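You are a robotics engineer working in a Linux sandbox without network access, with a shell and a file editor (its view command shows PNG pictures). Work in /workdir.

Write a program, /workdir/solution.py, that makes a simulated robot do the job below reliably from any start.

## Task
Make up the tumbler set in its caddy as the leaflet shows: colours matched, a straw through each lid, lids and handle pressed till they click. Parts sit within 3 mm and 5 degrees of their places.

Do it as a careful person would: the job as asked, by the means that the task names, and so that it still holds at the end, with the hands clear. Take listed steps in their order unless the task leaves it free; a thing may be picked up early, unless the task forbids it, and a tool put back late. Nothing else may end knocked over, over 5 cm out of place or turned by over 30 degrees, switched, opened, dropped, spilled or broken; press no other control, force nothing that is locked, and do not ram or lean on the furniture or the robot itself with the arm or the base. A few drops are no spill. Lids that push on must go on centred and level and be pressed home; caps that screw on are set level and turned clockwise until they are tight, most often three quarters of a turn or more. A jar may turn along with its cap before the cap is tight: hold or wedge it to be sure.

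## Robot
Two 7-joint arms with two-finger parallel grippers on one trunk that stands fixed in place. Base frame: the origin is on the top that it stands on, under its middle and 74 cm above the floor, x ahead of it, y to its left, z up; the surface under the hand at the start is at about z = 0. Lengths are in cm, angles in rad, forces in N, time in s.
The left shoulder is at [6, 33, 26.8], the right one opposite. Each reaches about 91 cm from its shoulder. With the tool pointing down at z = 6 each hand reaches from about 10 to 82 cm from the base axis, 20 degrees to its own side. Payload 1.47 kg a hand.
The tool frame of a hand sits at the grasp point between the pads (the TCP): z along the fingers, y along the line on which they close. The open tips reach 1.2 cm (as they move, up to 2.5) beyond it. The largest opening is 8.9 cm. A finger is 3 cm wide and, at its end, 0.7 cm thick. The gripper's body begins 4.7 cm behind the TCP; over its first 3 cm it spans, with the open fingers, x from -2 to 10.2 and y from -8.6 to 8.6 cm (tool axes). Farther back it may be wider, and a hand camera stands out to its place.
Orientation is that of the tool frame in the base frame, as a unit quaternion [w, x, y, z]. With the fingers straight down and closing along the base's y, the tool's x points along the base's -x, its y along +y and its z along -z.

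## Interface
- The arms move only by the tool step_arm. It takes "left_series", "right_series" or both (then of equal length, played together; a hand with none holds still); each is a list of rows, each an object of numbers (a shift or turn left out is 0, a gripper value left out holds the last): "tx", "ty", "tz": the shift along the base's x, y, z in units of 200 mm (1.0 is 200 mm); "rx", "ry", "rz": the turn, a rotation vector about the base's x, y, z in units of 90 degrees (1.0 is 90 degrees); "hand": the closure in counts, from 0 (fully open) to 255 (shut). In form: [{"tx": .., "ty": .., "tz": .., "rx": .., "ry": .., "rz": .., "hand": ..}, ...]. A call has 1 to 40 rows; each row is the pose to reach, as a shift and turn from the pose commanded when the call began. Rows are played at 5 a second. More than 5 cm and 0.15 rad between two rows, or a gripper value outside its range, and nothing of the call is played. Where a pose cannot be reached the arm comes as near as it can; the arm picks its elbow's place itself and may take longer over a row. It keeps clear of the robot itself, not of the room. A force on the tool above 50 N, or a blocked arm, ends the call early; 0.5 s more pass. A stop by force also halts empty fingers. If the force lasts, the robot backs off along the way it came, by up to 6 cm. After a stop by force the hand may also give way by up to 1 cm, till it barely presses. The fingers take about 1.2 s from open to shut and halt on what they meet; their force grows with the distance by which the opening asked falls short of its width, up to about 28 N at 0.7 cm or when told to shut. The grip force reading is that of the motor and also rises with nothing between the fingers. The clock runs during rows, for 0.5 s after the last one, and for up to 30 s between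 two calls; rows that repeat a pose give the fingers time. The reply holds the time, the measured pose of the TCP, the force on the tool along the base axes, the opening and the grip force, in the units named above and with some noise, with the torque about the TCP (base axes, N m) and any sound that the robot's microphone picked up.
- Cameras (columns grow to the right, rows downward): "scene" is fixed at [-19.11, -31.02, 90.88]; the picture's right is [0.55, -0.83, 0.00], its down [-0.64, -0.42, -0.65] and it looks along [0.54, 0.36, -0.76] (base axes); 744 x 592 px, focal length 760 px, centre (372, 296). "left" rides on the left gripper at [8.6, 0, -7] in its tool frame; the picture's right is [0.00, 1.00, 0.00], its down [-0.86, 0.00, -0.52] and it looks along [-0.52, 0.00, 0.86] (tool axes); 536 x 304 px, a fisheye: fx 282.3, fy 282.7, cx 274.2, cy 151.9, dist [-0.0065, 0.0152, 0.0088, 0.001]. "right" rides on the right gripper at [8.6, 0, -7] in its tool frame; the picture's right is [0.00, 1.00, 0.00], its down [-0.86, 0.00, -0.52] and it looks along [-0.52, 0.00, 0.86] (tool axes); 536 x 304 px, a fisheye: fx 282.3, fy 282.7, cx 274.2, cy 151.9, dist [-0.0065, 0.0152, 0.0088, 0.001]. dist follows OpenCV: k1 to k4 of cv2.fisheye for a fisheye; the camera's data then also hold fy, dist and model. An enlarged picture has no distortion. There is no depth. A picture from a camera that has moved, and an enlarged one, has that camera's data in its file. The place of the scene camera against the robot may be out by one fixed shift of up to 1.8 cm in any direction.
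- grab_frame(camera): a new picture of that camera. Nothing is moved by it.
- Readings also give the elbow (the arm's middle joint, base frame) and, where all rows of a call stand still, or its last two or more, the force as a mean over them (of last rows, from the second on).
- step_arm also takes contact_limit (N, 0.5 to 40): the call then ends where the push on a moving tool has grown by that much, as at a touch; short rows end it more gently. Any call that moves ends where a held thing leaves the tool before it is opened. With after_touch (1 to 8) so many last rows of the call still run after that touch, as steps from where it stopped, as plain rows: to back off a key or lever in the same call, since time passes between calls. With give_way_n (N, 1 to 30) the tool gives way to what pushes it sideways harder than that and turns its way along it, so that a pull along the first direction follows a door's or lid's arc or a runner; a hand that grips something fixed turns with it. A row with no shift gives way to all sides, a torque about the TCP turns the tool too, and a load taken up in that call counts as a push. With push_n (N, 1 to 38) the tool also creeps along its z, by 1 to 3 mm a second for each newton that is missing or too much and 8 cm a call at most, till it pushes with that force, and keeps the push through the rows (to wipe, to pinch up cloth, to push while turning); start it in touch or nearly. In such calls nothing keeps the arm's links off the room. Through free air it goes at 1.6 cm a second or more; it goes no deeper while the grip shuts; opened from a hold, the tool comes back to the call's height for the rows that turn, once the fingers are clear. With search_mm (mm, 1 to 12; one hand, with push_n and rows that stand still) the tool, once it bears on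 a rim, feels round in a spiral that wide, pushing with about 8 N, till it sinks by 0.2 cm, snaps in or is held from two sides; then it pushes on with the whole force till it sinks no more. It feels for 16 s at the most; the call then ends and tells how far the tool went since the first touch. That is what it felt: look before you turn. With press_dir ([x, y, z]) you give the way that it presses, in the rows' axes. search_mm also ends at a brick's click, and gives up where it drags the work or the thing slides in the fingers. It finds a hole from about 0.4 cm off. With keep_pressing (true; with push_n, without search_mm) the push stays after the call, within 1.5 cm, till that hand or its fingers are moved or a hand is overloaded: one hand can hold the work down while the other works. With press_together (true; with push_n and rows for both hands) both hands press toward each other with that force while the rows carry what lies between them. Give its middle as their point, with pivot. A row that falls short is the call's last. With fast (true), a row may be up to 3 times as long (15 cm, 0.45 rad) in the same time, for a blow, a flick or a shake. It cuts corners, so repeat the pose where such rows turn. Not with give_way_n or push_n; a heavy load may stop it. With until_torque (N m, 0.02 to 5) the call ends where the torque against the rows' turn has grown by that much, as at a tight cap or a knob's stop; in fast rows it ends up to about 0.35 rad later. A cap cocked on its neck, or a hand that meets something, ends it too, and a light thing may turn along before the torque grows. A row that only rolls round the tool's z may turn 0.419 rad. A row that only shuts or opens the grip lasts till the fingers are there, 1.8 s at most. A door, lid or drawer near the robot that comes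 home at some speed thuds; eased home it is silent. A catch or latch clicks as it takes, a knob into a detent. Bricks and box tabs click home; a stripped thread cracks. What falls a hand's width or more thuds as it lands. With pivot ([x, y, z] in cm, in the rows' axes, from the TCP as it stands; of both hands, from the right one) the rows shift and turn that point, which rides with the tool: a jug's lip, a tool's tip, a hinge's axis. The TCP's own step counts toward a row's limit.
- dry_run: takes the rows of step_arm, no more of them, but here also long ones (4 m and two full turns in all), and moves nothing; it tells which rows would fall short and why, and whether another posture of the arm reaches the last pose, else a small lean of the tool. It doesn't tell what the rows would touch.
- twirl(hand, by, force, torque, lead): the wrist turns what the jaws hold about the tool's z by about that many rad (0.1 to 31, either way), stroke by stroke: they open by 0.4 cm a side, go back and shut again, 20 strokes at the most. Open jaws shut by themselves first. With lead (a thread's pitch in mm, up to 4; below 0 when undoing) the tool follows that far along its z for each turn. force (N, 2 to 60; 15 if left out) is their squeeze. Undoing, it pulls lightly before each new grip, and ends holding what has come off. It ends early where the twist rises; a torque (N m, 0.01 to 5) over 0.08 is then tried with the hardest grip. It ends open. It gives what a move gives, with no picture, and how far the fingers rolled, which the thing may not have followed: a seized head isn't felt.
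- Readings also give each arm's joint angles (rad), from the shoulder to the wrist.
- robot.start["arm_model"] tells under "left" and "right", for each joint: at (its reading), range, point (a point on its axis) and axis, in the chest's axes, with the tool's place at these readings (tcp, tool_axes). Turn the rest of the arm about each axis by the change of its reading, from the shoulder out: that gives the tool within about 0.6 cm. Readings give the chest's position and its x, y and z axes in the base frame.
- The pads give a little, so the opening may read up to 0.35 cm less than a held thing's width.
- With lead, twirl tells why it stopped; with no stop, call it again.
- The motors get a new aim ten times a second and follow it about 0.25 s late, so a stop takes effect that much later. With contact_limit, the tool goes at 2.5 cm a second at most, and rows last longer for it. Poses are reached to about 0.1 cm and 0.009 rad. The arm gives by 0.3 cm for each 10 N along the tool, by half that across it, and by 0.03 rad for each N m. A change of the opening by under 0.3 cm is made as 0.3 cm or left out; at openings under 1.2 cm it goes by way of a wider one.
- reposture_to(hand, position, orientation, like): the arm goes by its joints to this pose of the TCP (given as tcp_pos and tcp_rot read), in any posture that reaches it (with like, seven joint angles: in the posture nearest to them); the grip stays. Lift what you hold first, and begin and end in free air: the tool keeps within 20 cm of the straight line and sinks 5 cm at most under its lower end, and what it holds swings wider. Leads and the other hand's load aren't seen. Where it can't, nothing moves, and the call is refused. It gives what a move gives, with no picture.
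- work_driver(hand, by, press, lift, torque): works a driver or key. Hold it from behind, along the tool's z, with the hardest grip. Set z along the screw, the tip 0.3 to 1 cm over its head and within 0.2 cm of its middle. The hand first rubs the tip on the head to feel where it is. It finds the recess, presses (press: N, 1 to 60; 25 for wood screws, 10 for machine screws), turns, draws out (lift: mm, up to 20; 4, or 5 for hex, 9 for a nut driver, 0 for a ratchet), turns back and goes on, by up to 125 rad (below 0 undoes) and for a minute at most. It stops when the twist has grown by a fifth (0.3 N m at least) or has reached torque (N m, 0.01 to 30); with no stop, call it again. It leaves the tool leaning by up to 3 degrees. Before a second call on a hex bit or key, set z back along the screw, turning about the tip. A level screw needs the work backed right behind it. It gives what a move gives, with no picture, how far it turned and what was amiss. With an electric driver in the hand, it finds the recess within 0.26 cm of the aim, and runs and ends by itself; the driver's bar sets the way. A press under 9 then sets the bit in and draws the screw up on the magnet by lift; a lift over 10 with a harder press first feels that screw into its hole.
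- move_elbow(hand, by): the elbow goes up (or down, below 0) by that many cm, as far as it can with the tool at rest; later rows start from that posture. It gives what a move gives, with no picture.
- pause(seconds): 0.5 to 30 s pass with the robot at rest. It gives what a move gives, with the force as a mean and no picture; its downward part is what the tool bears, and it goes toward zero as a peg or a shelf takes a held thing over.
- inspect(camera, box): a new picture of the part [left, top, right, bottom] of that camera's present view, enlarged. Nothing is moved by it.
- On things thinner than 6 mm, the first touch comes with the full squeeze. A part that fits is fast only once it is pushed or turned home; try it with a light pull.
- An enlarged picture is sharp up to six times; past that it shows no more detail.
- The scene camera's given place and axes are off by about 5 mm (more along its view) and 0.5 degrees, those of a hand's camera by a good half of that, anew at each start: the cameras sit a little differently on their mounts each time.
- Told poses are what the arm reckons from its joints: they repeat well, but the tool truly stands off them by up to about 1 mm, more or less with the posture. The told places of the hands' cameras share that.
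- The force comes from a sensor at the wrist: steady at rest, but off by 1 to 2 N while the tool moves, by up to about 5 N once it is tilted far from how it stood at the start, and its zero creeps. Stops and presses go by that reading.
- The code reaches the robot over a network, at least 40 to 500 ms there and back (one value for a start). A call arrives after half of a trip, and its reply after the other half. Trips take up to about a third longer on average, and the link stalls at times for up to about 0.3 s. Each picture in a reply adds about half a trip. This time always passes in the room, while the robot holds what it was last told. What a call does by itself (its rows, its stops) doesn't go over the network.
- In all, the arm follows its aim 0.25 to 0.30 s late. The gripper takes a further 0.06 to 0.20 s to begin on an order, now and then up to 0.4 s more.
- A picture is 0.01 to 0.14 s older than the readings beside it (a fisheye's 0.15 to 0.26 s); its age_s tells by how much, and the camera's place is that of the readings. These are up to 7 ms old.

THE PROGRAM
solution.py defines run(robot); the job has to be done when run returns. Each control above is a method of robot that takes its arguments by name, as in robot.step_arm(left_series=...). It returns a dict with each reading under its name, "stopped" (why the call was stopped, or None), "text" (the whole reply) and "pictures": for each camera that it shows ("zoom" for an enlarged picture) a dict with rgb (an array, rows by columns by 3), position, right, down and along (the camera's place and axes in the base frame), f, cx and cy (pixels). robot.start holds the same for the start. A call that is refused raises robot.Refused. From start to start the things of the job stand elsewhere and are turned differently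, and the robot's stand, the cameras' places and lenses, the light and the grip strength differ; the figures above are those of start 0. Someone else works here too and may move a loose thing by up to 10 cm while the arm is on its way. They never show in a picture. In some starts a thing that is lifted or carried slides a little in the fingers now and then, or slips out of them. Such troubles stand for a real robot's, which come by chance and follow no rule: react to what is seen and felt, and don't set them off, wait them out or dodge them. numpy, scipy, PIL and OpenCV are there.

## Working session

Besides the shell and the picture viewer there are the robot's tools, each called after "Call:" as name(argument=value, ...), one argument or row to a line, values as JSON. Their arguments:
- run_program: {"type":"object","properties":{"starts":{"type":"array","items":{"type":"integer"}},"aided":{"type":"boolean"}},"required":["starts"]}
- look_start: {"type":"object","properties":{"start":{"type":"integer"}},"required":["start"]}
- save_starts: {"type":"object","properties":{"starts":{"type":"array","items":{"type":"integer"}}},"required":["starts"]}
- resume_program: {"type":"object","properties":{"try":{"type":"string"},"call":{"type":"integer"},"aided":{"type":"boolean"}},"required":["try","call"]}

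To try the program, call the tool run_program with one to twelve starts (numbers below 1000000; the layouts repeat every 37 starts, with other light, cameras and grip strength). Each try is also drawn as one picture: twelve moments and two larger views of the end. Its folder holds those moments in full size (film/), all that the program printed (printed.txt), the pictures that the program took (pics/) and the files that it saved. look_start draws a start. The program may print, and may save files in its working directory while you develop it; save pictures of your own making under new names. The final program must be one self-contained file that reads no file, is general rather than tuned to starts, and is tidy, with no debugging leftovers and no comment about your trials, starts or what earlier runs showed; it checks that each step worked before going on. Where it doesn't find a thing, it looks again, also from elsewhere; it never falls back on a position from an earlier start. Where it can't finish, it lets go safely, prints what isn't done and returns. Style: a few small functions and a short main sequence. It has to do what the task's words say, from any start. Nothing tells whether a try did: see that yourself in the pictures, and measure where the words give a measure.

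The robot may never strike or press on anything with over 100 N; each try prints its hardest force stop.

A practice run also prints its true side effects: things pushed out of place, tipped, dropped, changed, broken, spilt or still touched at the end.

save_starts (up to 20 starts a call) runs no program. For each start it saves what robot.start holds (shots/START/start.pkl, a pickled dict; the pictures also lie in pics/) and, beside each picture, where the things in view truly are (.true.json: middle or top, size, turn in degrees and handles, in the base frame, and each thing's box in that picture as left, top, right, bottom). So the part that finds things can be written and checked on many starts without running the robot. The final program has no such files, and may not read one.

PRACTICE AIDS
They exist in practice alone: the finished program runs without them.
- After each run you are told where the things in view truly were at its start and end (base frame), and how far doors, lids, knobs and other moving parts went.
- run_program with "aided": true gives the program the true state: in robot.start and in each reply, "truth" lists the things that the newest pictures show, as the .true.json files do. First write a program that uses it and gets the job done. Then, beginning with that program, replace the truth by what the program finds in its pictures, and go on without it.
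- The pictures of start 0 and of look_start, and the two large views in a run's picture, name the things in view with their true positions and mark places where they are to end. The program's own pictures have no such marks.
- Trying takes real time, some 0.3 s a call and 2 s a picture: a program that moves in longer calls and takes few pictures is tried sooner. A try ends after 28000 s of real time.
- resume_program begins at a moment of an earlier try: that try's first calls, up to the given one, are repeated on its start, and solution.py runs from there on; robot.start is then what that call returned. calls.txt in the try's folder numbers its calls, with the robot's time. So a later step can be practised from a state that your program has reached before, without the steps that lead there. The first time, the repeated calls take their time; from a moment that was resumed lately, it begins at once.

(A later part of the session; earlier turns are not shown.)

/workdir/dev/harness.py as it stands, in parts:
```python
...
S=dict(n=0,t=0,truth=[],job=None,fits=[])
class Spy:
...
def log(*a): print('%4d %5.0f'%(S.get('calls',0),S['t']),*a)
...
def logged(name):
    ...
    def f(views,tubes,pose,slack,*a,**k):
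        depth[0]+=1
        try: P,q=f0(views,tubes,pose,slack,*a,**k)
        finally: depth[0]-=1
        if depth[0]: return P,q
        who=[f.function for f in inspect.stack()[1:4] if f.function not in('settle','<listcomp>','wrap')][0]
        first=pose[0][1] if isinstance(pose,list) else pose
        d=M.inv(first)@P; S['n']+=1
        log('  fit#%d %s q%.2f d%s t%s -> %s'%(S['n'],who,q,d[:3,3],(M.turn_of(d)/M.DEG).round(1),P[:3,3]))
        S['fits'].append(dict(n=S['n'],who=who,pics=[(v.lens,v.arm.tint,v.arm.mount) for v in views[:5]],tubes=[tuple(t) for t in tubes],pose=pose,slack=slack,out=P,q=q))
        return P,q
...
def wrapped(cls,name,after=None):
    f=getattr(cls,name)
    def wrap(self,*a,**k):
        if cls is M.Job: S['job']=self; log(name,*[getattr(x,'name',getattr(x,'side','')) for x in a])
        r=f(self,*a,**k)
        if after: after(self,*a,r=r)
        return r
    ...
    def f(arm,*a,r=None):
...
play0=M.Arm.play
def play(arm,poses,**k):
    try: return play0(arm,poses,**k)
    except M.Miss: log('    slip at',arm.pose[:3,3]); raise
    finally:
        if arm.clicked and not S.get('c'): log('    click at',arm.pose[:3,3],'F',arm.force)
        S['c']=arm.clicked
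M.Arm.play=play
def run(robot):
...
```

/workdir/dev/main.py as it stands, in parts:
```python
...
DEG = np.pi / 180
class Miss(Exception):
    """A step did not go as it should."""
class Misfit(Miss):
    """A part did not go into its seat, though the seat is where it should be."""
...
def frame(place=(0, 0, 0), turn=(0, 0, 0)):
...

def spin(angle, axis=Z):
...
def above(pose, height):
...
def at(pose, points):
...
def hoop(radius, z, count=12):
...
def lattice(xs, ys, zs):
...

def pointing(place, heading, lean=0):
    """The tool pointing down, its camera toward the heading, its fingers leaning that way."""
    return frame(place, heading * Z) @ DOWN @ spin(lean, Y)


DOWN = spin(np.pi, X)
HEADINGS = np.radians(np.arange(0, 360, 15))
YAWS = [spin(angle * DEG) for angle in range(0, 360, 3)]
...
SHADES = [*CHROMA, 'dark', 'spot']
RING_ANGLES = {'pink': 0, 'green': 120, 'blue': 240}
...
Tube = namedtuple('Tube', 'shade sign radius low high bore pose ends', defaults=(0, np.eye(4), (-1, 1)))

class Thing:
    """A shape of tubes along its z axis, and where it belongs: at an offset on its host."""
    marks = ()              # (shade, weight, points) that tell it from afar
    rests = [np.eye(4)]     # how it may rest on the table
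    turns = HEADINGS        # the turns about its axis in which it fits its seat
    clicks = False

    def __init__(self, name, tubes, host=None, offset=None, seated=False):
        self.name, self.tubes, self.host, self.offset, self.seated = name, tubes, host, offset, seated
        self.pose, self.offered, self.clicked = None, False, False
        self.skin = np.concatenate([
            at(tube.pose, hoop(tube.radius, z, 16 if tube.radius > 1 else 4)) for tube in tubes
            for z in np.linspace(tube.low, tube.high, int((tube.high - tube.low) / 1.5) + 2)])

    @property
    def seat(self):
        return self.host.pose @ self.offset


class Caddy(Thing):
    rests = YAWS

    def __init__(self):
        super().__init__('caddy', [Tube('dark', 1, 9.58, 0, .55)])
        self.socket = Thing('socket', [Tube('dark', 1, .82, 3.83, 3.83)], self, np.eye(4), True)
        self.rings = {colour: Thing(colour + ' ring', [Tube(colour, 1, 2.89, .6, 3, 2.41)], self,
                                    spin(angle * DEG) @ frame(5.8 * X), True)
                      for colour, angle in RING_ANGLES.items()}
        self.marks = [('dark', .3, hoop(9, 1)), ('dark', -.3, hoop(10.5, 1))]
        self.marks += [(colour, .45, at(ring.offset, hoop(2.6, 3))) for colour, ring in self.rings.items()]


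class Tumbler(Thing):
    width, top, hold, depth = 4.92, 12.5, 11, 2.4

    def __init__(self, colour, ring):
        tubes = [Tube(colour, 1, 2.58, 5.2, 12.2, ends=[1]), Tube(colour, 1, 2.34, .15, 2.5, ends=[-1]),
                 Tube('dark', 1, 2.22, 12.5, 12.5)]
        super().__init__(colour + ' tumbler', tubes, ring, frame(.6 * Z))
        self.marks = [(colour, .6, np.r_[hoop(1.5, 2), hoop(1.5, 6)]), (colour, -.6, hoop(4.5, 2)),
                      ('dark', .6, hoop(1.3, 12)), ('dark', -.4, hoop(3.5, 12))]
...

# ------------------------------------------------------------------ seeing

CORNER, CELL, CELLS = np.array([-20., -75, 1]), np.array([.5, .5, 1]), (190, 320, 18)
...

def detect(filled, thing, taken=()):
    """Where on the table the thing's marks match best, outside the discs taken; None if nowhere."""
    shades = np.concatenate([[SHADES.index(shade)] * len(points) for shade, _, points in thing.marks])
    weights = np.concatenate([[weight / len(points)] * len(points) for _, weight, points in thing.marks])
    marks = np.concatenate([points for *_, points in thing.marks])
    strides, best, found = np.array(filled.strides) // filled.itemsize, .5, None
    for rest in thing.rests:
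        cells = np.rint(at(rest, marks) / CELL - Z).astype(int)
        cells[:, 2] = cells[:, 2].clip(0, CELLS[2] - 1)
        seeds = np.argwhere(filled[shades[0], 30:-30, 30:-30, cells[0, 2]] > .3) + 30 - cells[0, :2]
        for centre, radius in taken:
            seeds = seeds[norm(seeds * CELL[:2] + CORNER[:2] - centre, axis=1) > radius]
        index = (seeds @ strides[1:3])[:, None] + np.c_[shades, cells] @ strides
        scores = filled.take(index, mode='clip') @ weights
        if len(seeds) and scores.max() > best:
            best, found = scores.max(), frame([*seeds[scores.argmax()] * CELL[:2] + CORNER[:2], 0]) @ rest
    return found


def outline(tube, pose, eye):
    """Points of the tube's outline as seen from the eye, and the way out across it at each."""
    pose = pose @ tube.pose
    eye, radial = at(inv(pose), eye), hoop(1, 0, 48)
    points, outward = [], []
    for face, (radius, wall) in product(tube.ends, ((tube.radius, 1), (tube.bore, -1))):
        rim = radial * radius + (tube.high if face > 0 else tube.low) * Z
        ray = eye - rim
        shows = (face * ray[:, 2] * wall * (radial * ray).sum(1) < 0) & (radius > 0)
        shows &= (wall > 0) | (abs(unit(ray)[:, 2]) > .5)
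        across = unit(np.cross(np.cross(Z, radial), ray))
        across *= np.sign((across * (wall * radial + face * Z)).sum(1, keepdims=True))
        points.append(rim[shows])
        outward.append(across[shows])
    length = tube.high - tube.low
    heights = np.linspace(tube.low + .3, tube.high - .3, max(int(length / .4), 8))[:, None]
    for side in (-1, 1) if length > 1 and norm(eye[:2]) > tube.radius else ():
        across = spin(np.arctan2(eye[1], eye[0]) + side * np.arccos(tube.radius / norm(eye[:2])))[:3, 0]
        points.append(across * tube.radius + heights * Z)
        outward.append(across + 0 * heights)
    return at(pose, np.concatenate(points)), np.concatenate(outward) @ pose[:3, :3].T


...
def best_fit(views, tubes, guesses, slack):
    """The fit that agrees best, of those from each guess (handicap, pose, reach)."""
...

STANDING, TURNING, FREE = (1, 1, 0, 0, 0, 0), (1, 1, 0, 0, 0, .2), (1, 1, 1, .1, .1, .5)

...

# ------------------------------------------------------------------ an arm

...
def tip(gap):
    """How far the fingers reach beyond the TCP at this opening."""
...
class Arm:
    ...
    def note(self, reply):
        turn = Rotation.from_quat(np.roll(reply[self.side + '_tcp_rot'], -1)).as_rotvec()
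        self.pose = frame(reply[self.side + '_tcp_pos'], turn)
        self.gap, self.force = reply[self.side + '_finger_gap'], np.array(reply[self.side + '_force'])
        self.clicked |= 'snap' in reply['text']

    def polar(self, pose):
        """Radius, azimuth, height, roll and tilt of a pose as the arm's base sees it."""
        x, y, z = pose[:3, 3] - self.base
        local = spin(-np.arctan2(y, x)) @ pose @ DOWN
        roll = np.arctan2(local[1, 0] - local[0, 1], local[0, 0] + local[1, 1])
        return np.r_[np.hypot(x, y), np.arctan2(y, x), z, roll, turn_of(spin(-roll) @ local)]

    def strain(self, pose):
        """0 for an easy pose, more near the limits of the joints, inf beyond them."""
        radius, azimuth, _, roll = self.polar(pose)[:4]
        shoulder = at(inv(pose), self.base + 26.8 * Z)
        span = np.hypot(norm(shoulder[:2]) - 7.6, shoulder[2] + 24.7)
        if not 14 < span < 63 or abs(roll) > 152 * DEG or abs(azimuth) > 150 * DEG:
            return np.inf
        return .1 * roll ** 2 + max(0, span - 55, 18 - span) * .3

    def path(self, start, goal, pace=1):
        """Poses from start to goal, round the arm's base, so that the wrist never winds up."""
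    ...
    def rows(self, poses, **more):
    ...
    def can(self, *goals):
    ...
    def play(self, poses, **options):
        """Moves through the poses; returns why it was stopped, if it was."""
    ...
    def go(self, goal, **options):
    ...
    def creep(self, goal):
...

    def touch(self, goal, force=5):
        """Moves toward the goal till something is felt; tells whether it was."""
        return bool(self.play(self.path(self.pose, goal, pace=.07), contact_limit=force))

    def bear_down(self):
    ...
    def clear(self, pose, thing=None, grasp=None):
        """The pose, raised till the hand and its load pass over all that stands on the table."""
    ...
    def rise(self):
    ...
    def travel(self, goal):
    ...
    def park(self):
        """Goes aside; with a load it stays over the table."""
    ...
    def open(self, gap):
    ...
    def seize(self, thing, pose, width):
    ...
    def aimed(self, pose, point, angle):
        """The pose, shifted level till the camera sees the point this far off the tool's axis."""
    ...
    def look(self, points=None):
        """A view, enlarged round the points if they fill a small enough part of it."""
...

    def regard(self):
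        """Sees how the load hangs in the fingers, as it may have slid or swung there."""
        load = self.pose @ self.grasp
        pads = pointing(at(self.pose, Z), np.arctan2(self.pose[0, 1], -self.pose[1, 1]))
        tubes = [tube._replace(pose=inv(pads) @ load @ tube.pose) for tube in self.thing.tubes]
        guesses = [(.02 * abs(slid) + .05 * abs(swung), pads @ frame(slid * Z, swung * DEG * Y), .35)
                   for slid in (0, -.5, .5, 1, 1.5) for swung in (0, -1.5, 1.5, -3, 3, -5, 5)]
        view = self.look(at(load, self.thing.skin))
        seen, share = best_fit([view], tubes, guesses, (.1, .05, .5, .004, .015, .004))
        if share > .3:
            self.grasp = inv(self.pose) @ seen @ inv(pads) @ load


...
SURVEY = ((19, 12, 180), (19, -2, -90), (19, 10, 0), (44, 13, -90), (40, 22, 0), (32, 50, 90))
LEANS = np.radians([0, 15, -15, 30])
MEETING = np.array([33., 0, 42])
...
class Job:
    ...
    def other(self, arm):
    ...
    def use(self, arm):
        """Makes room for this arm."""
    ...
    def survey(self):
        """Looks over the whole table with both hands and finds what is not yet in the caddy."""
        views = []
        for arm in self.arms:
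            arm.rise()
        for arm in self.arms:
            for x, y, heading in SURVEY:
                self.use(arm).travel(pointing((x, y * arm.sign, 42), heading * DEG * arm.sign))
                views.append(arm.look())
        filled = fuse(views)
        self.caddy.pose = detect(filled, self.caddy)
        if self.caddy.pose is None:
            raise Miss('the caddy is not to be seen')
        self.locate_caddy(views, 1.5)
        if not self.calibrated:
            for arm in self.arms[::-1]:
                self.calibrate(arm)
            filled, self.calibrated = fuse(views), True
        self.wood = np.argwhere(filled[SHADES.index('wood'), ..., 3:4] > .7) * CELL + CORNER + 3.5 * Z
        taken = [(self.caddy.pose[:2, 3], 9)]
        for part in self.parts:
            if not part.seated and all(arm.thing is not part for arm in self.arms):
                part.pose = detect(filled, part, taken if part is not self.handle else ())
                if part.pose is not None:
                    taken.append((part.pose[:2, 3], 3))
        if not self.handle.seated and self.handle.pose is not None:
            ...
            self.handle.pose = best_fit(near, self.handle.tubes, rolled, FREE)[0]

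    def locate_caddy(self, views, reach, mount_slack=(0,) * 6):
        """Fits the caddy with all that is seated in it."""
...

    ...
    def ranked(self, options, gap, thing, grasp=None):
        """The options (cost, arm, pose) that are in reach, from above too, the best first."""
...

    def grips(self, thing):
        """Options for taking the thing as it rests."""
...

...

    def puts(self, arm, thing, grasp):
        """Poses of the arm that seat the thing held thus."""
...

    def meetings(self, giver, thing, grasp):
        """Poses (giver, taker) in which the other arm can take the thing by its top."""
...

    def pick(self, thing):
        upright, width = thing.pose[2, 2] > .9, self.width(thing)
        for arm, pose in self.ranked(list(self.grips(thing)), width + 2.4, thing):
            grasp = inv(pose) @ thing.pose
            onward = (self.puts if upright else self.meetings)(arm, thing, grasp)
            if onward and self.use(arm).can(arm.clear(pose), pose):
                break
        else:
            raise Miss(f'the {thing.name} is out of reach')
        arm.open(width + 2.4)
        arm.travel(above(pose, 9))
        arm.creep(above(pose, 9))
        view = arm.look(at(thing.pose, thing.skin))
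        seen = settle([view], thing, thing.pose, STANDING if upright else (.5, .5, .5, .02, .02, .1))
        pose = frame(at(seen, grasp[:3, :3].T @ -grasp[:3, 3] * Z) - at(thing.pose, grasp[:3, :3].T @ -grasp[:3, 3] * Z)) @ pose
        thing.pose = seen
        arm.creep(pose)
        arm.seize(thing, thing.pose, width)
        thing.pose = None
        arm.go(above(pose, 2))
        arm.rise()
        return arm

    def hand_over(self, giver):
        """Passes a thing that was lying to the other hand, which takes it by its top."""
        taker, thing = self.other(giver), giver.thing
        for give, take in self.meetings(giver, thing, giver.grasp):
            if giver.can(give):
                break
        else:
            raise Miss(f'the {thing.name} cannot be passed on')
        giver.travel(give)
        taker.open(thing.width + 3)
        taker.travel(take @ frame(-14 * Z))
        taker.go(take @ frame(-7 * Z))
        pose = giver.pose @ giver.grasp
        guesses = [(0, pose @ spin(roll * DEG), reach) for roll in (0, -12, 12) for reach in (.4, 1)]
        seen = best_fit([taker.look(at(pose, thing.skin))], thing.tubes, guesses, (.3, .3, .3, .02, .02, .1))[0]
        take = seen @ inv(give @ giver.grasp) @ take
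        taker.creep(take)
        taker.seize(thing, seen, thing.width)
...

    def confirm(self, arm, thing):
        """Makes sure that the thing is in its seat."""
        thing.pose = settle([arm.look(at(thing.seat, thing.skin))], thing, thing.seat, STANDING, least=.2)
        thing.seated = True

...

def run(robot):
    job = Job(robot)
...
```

View /workdir/tmp/a.png

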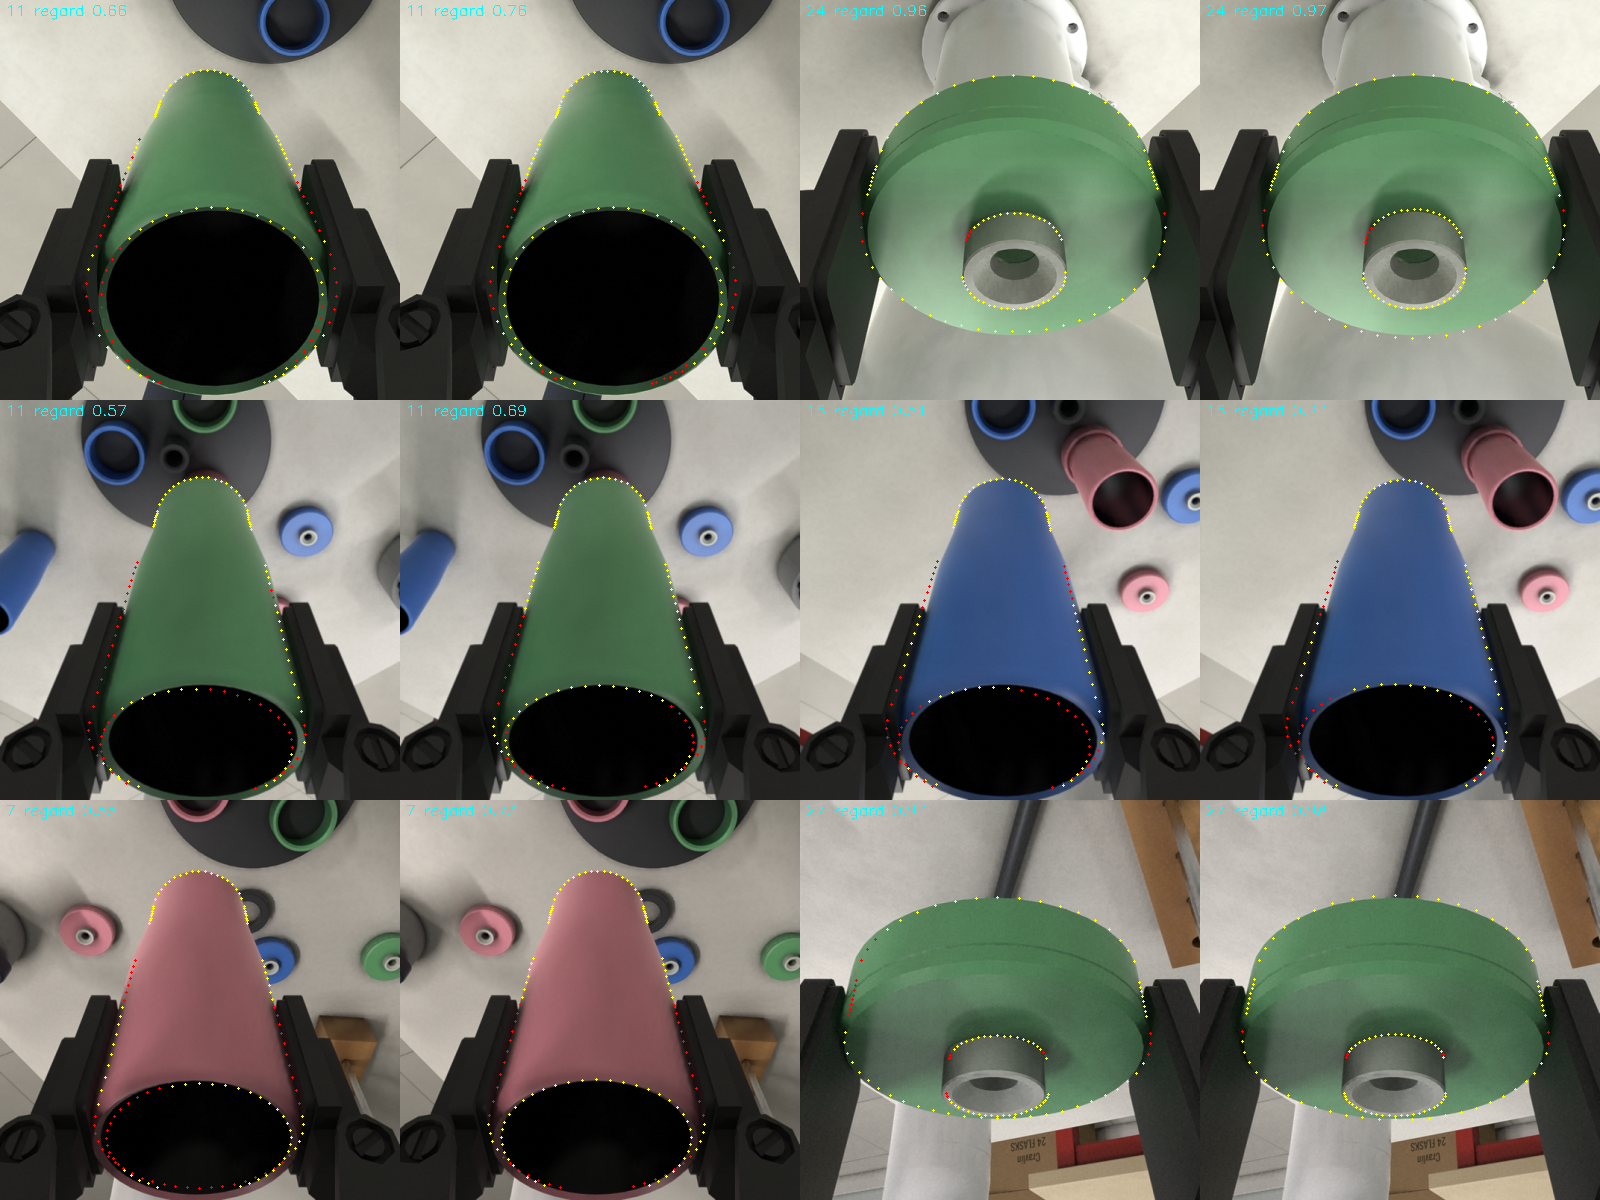

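```bash
cd /workdir && cp dev/main.py dev/main_016.py && python - <<'E'
s=open('dev/main.py').read()
def rep(a,b):
    global s
    assert s.count(a)==1,(s.count(a),a)
    s=s.replace(a,b)
def block(start,end,new):
    global s
    a=s.index(start); b=s.index(end,a); s=s[:a]+new+s[b:]

rep('''DOWN = spin(np.pi, X)
''','''def lying(radius, slopes=(0,)):
    """Poses of a rod that lies on the table, or with one end on something, in any direction."""
    return [yaw @ frame((radius + max(0, -20 * np.sin(slope))) * Z, (90 * DEG - slope) * Y)
            for yaw in YAWS for slope in np.radians(slopes)]


def stands(pose):
    return pose[2, 2] > .9


DOWN = spin(np.pi, X)
''')
block("class Thing:","# ------------------------------------------------------------------ seeing",'''class Thing:
    """A shape of tubes along its z axis, and where it belongs: at an offset on its host."""
    rests = ()              # (poses it may rest in, marks that then tell it from afar), the likeliest first
    variants = ()           # other poses, in its own frame, that look alike from afar when it lies
    turns = HEADINGS        # the turns about its axis in which it fits its seat
    clicks = False

    def __init__(self, name, tubes, host=None, offset=None, seated=False):
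        self.name, self.tubes, self.host, self.offset, self.seated = name, tubes, host, offset, seated
        self.pose, self.offered, self.clicked = None, False, False
        self.skin = np.concatenate([
            at(tube.pose, hoop(tube.radius, z, 16 if tube.radius > 1 else 4)) for tube in tubes
            for z in np.linspace(tube.low, tube.high, int((tube.high - tube.low) / 1.5) + 2)])

    @property
    def seat(self):
        return self.host.pose @ self.offset

    def guesses(self, pose, reach=.8):
        """Starts (handicap, pose, reach) for a fit near the pose."""
        others = [] if stands(pose) else [(.08, pose @ variant, reach) for variant in self.variants]
        return [(0, pose, .3), (.03, pose, reach), *others]


class Caddy(Thing):
    def __init__(self):
        super().__init__('caddy', [Tube('dark', 1, 9.58, 0, .55)])
        self.socket = Thing('socket', [Tube('dark', 1, .82, 3.83, 3.83)], self, np.eye(4), True)
        self.rings = {colour: Thing(colour + ' ring', [Tube(colour, 1, 2.89, .6, 3, 2.41)], self,
                                    spin(angle * DEG) @ frame(5.8 * X), True)
                      for colour, angle in RING_ANGLES.items()}
        rings = [(colour, .45, at(ring.offset, hoop(2.6, 3))) for colour, ring in self.rings.items()]
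        self.rests = [(YAWS, [('dark', .3, hoop(9, 1)), ('dark', -.3, hoop(10.5, 1)), *rings])]


class Tumbler(Thing):
    width, girth, top, hold, depth = 4.92, 4.85, 12.5, 11, 2.4
    variants = [frame(12.5 * Z, np.pi * Y)]

    def __init__(self, colour, ring):
        tubes = [Tube(colour, 1, 2.53, 5.2, 12.3, ends=[1]), Tube(colour, 1, 2.33, .15, 2.5, ends=[-1]),
                 Tube('dark', 1, 2.22, 12.5, 12.5)]
        super().__init__(colour + ' tumbler', tubes, ring, frame(.6 * Z))
        upright = [(colour, .6, np.r_[hoop(1.5, 2), hoop(1.5, 6)]), (colour, -.6, hoop(4.5, 2)),
                   ('dark', .6, hoop(1.3, 12)), ('dark', -.4, hoop(3.5, 12))]
        fallen = [(colour, 2, lattice([0], (-1.5, 0, 1.5), range(1, 12))), (colour, -3, flanks(4, 12.5))]
        self.rests = [([np.eye(4)], upright), (lying(2.45), fallen)]


class Lid(Thing):
    width, top, hold, depth = 5.87, 1.55, 2.3, 1
    clicks, press_gap = True, 2.6

    def __init__(self, colour, tumbler):
        tubes = [Tube(colour, 1, 2.92, 0, 1.38), Tube(colour, -1, .93, 1.55, 2.2)]
        super().__init__(colour + ' lid', tubes, tumbler, frame(11.5 * Z))
        marks = [(colour, 1.3, hoop(2.2, 1)), (colour, -1, hoop(4, 1)), (colour, -.3, hoop(.3, 2))]
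        self.rests = [([np.eye(4)], marks)]


class Straw(Thing):
    width, girth, top, hold, depth = .81, .81, 17.5, 16.5, 13.05
    rests = [([frame(.6 * Z)], [('spot', .5, [17.5 * Z]), ('wood', .4, hoop(1.5, 3.5))]),
             (lying(.4), [('spot', 1, lattice([0], [0], np.arange(.5, 17.5))), ('spot', -1, flanks(1.5, 17.5))])]

    def __init__(self, colour, lid):
        tubes = [Tube('dark', 0, .4, 0, 17.4, ends=[-1]), Tube('dark', 1, .33, 17.5, 17.5)]
        super().__init__(colour + ' straw', tubes, lid, frame(-10.85 * Z))


class Handle(Thing):
    width, girth, top, hold, depth = 1.2, 1.6, 23.1, 21.8, 3.4
    variants = [spin(roll * DEG) for roll in (-60, -30, 30, 60, 90)]
    turns = (0, np.pi)
    clicks, press_gap = True, 0

    def __init__(self, socket):
        eye = frame(20.6 * Z, 90 * DEG * Y)
        tubes = [Tube('dark', 0, .8, 0, 17.5, ends=[-1]), Tube('dark', 1, 2.5, -.6, .6, 1.6, eye)]
        super().__init__('handle', tubes, socket, frame(.6 * Z))
        rod = np.linspace(.7, 17, 10)
        around = np.r_[lattice([0], (-1.8, 1.8), rod), lattice([0], [0], (-1, -1.5, -2, 24, 24.5, 25))]
        marks = [('dark', .7, lattice([0], [0], rod)), ('dark', .3, at(eye, hoop(2.05, 0))), ('dark', -1, around)]
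        self.rests = [(lying(.8, (0, 9, 18, -9, -18)), marks)]


''')
rep('''def pointing(place''','''def flanks(side, length):
    """Points beside a lying rod, and beyond its ends."""
    beyond = [-2, -1.5, -1, length + 1, length + 1.5, length + 2]
    return np.r_[lattice([0], (-side, side), np.linspace(0, length, 9)), lattice([0], [0], beyond)]


def pointing(place''')
block("def detect(","def outline(",'''def match(filled, poses, marks, taken):
    """The best score of the marks (shade, weight, points) anywhere but near the spots taken, and its pose."""
    shades = np.concatenate([[SHADES.index(shade)] * len(points) for shade, _, points in marks])
    weights = np.concatenate([[weight / len(points)] * len(points) for _, weight, points in marks])
    points = np.concatenate([points for *_, points in marks])
    free = np.pad(np.ones(np.subtract(CELLS[:2], 60), np.uint8), 30)
    for x, y in (np.reshape(taken, (-1, 3)) - CORNER)[:, :2] / CELL[:2]:
        cv2.circle(free, (round(y), round(x)), 6, 0, -1)
    strides, best = np.array(filled.strides) // filled.itemsize, (0, None)
    for pose in poses:
        cells = np.rint(at(pose, points) / CELL - Z).astype(int)
        cells[:, 2] = cells[:, 2].clip(0, CELLS[2] - 1)
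        seeds = np.argwhere(filled[shades[0], ..., cells[0, 2]] * free > .3) - cells[0, :2]
        index = (seeds @ strides[1:3])[:, None] + np.c_[shades, cells] @ strides
        scores = filled.take(index, mode='clip') @ weights
        if len(seeds) and scores.max() > best[0]:
            best = scores.max(), frame([*seeds[scores.argmax()] * CELL[:2] + CORNER[:2], 0]) @ pose
    return best


def detect(filled, thing, taken=()):
    """Roughly where the thing rests on the table; None if nowhere."""
    matches = (match(filled, poses, marks, taken) for poses, marks in thing.rests)
    return next((pose for score, pose in matches if score > .5), None)


''')
block("STANDING, TURNING, FREE","# ------------------------------------------------------------------ an arm",'''STANDING, TURNING = (1, 1, 0, 0, 0, 0), (1, 1, 0, 0, 0, .2)
FREE, LOOSE = (1, 1, 1, .1, .1, .5), (.4, .4, .4, .02, .02, .15)


def settle(views, thing, guess, least=.3):
    """The thing's exact pose near the guess; a Miss if the views do not show it there."""
    pose, share = best_fit(views, thing.tubes, thing.guesses(guess), STANDING if stands(guess) else LOOSE)
    if share < least:
        raise Miss(f'the {thing.name} is not where it should be')
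    return pose


''')
rep('''        self.clicked |= 'snap' in reply['text']
''','''        self.wrist = reply[self.side + '_joint angles'][6] * self.sign
        self.clicked |= 'snap' in reply['text']
''')
rep('''        return np.r_[np.hypot(x, y), np.arctan2(y, x), z, roll,''','''        if abs(roll) > 155 * DEG and roll * self.wrist < 0:
            roll -= np.sign(roll) * 2 * np.pi
        return np.r_[np.hypot(x, y), np.arctan2(y, x), z, roll,''')
rep('''        if not 14 < span < 63 or abs(roll) > 152 * DEG or abs(azimuth) > 150 * DEG:
            return np.inf
        return .1 * roll ** 2 + max(0, span - 55, 18 - span) * .3
''','''        if not 10 < span < 63 or abs(roll) > 152 * DEG or abs(azimuth) > 150 * DEG:
            return np.inf
        wrist = norm((at(pose, -25 * Z) - self.base)[:2])
        return .1 * roll ** 2 + max(0, span - 55, 18 - span) * .3 + max(0, 17 - wrist)
''')
rep('''        """Moves toward the goal till something is felt; tells whether it was."""
        return bool(self.play(self.path(self.pose, goal, pace=.07), contact_limit=force))
''','''        """Moves straight down toward the goal till something is felt; tells whether it was."""
        start = above(goal, self.pose[2, 3] - goal[2, 3])
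        return bool(self.play(self.path(start, goal, pace=.07), contact_limit=5))
''')
rep("def touch(self, goal, force=5):","def touch(self, goal):")
rep("(.1, .05, .5, .004, .015, .004))","(.25, .1, .5, .004, .015, .004))")
rep("for slid in (0, -.5, .5, 1, 1.5)","for slid in (0, -.5, .5, -1, 1, 1.5)")
rep("LEANS = np.radians([0, 15, -15, 30])","LEANS = np.radians([0, 15, -15, 30, -30])\nPECKS = (0 * X, .25 * X, -.25 * X, .25 * Y, -.25 * Y)")
block("        taken = [(self.caddy.pose[:2, 3], 9)]","    def locate_caddy(",'''        taken = list(at(self.caddy.pose, np.r_[hoop(2, 0), hoop(6, 0)]))
        for part in [self.handle, *self.parts[:-1]]:
            if not part.seated and all(arm.thing is not part for arm in self.arms):
                part.pose = detect(filled, part, taken if part is not self.handle else ())
                if part.pose is not None:
                    taken += list(at(part.pose, lattice([0], [0], np.arange(0, part.top, 2))))
                    if not stands(part.pose):
                        near = sorted(views, key=lambda view: norm(view.pose[:3, 3] - at(part.pose, part.top * Z)))
                        part.pose = best_fit(near[:5], part.tubes, part.guesses(part.pose, 1), FREE)[0]

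''')
block("    def grips(self, thing):","    def puts(",'''    def grips(self, thing, width):
        """Options for taking the thing as it rests."""
        if stands(thing.pose):
            ways = [(0, at(thing.pose, thing.hold * Z), heading) for heading in HEADINGS]
        else:
            along = np.arctan2(thing.pose[1, 2], thing.pose[0, 2])
            ways = [(1 - 2 * share, at(thing.pose, share * thing.top * Z) + Z, along + flip)
                    for share in (.3, .4, .5) for flip in (0, np.pi)]
        for arm, lean, (cost, place, heading) in product(self.arms, LEANS, ways):
            floor = .2 + tip(width) * np.cos(lean) + 1.5 * abs(np.sin(lean))
            yield cost + 3 * abs(lean), arm, pointing(np.r_[place[:2], max(place[2], floor)], heading, lean)

''')
block("    def pick(self, thing):","    def confirm(",'''    def pick(self, thing):
        width, onward = (thing.width, self.puts) if stands(thing.pose) else (thing.girth, self.meetings)
        for arm, pose in self.ranked(list(self.grips(thing, width)), width + 2.4, thing):
            grasp = inv(pose) @ thing.pose
            if onward(arm, thing, grasp) and self.use(arm).can(arm.clear(pose), pose):
                break
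        else:
            raise Miss(f'the {thing.name} is out of reach')
        arm.open(width + 2.4)
        arm.travel(above(pose, 9))
        arm.creep(above(pose, 9))
        spot = at(thing.pose, inv(grasp)[2, 3] * Z)
        thing.pose = arm.find(thing, thing.pose)
        pose = frame((at(thing.pose, at(inv(thing.pose), spot) * Z) - spot) * (1, 1, 0)) @ pose
        arm.creep(pose)
        arm.find(thing, thing.pose)
        arm.seize(thing, thing.pose, width)
        thing.pose = None
        arm.go(above(pose, 2))
        arm.rise()
        return arm

    def hand_over(self, giver):
        """Passes a thing that was lying to the other hand, which takes it by its top."""
        taker, thing = self.other(giver), giver.thing
        for give, take in self.meetings(giver, thing, giver.grasp):
            if giver.can(give):
                break
        else:
            raise Miss(f'the {thing.name} cannot be passed on')
        grip = inv(give @ giver.grasp) @ take
        giver.travel(give)
        taker.open(thing.width + 3)
        taker.travel(take @ frame(-14 * Z))
        taker.go(take @ frame(-7 * Z))
        seen = taker.find(thing, giver.pose @ giver.grasp)
        giver.grasp = inv(giver.pose) @ seen
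        taker.go(seen @ grip @ frame(-5 * Z))
        taker.creep(seen @ grip)
        taker.seize(thing, seen, thing.width)
        giver.open(giver.width + 3.5)
        giver.go(giver.pose @ frame(-8 * Z))
        giver.park()
        return taker

    def place(self, arm):
        thing, host = arm.thing, arm.thing.host
        mouth = at(thing.seat, thing.depth * Z)
        for pose in self.puts(arm, thing, arm.grasp):
            outlook = arm.aimed(arm.clear(pose), mouth, 9 * DEG)
            if self.use(arm).can(outlook, arm.clear(pose), pose):
                break
        else:
            raise Miss(f'the place of the {thing.name} is out of reach')
        turn = inv(thing.seat) @ pose @ arm.grasp
        arm.travel(outlook)
        if thing is self.handle:
            self.locate_caddy([arm.look(at(self.caddy.pose, self.caddy.skin))], .8)
        host.pose = arm.find(host, host.pose)
        arm.regard()
        goal, thing.offered = thing.seat @ turn @ inv(arm.grasp), True
        self.insert(arm, goal)
        arm.open(arm.width + 1.6)
        arm.go(above(goal, 9))
        self.confirm(arm, thing)

    def insert(self, arm, goal):
        """Lowers the load into its seat; where it lands on the rim, it tries a little to each side."""
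        thing, arm.clicked = arm.thing, False
        arm.go(arm.clear(goal))
        arm.creep(above(goal, thing.depth + 2.5))
        for peck in PECKS:
            aim = frame(goal[:3, :3] @ peck * (1, 1, 0)) @ goal
            if not arm.touch(above(aim, -1.5)):
                raise Miss(f'the place of the {thing.name} is not where it should be')
            height, thing.clicked = arm.pose[2, 3] - goal[2, 3], arm.clicked
            if thing.clicked or height < np.clip(thing.depth - .8, 1, 2):
                return
            arm.go(above(aim, height + 1.2))
        raise Misfit(f'the {thing.name} did not go into its place')

''')
rep("settle([arm.look(at(thing.seat, thing.skin))], thing, thing.seat, STANDING, least=.2)","arm.find(thing, thing.seat)")
rep('''    def regard(self):''','''    def find(self, thing, guess):
        return settle([self.look(at(guess, thing.skin))], thing, guess)

    def regard(self):''')
rep("tries=4","tries=5")
open('dev/main.py','w').write(s)

h=open('dev/harness.py').read()
h=h.replace("not in('settle',","not in('settle','find',").replace("inspect.stack()[1:4]","inspect.stack()[1:6]")
h=h.replace("""    try: return play0(arm,poses,**k)""","""    who=[f.function for f in inspect.stack()[1:8]]
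    if arm.thing and 'travel' in who and 'rise' not in who and 'go' in who and DROP.get(arm.thing.name) and len(poses)>2:
        k0=int(DROP.pop(arm.thing.name)*(min(len(poses),20)-1)); rows=arm.rows(poses[:min(20,k0+3)]); log('TEST DROP',arm.thing.name,poses[k0][:3,3])
        for r in list(rows.values())[0][k0:]: r['hand']=0
        arm.note(arm.robot.step_arm(**rows)); th=arm.thing; arm.open(0); arm.robot.pause(seconds=3)
        T=arm.robot.grab_frame(camera='scene')['truth']; log('  after drop',[(t['name'][-5:],t['centre'],t['tilt']) for t in T if t['name'][-3:]==th.name[-3:]])
        raise M.Miss('test drop')
    try: return play0(arm,poses,**k)""")
h=h.replace("ONLY=[]","ONLY=[]; DROP={}")
h=h.replace("""        if arm.clicked and not S.get('c'): log('    click at',arm.pose[:3,3],'F',arm.force)
        S['c']=arm.clicked
""","""        if arm.clicked and not S.get(arm.side): log('    click at',arm.pose[:3,3],'F',arm.force)
        S[arm.side]=arm.clicked
""")
h=h.replace("""def run(robot):""","""def foot(arm,*a,r=None):
    if arm.thing and arm.thing.offered and 'insert' in [f.function for f in inspect.stack()[1:5]]: log('     foot',(inv(arm.thing.seat)@arm.pose@arm.grasp)[:3,3])
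inv=M.inv
wrapped(M.Arm,'creep',foot); wrapped(M.Arm,'touch',foot)
match0=M.match
def match(filled,poses,marks,taken):
    r=match0(filled,poses,marks,taken); S.setdefault('m',[]).append('%s%d:%.2f'%(marks[0][0],len(poses),r[0])); return r
M.match=match
fuse0=M.fuse
def fuse(views):
    S['k']=S.get('k',0)+1; pickle.dump([(v.lens,v.arm.tint,v.arm.mount) for v in views],open('survey%d.pkl'%S['k'],'wb')); return fuse0(views)
M.fuse=fuse
wrapped(M.Job,'survey',lambda j,r=None:log('    scores',*S.pop('m',[])))
def run(robot):""")
h=h.replace("""def wrap(self,*a,**k):
        if cls is M.Job: S['job']=self; log""","""def wrap(self,*a,**k):
        if cls is M.Job and f.__name__!='wrap': S['job']=self; log""")
open('dev/harness.py','w').write(h)
E
printf "import sys\nsys.path.insert(0,'/workdir/dev')\nfrom harness import run\n" > solution.py; python -c "
import sys; sys.path.insert(0,'dev'); import harness; harness.M.Caddy()"; cat tmp/load.py; sed -n 1,40p tmp/t2.py
```

```text
import glob,json,cv2,numpy as np
def pics(run,skip0=True):
    out=[]
    for f in sorted(glob.glob(run+'/pics/*.png')):
        n=f.split('/')[-1]
        if 'scene' in n or (skip0 and n.startswith('000')): continue
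        p=json.load(open(f[:-4]+'.json')); p['rgb']=cv2.imread(f)[...,::-1].copy(); p['name']=n; out.append(p)
    return out
import sys,time; sys.path[:0]=['tmp','dev']
from load import *; from truth import truth
from main import *
np.set_printoptions(precision=2,suppress=True,linewidth=150)
class Cam: mount=np.eye(4)
for run in sorted(glob.glob('runs/009*')):
    i=int(run.split('start')[1]); T=truth(i); t0=time.time()
    V=[]
    for p in pics(run): c=Cam(); c.tint=table_tint(p); V.append(View(c,p))
    F=fuse(V); taken=[]; out=[]
    for k in range(4):
        P=detect(F,Straw('a',None),taken)
        if P is None: out.append(None); continue
        taken.append((P[:2,3],3)); c=np.rint((P[:2,3]-CORNER[:2])/.5).astype(int)
        out.append('e%.1f s%.2f w%.2f'%(min([norm(np.array(t['centre'])[:2]-P[:2,3]) for t in T if t['name']=='steel straw']),F[5,c[0],c[1],17],F[3,c[0]+2,c[1],3]))
    print(i,out,(F[3,...,3]>.7).sum()/4,time.time()-t0)
```

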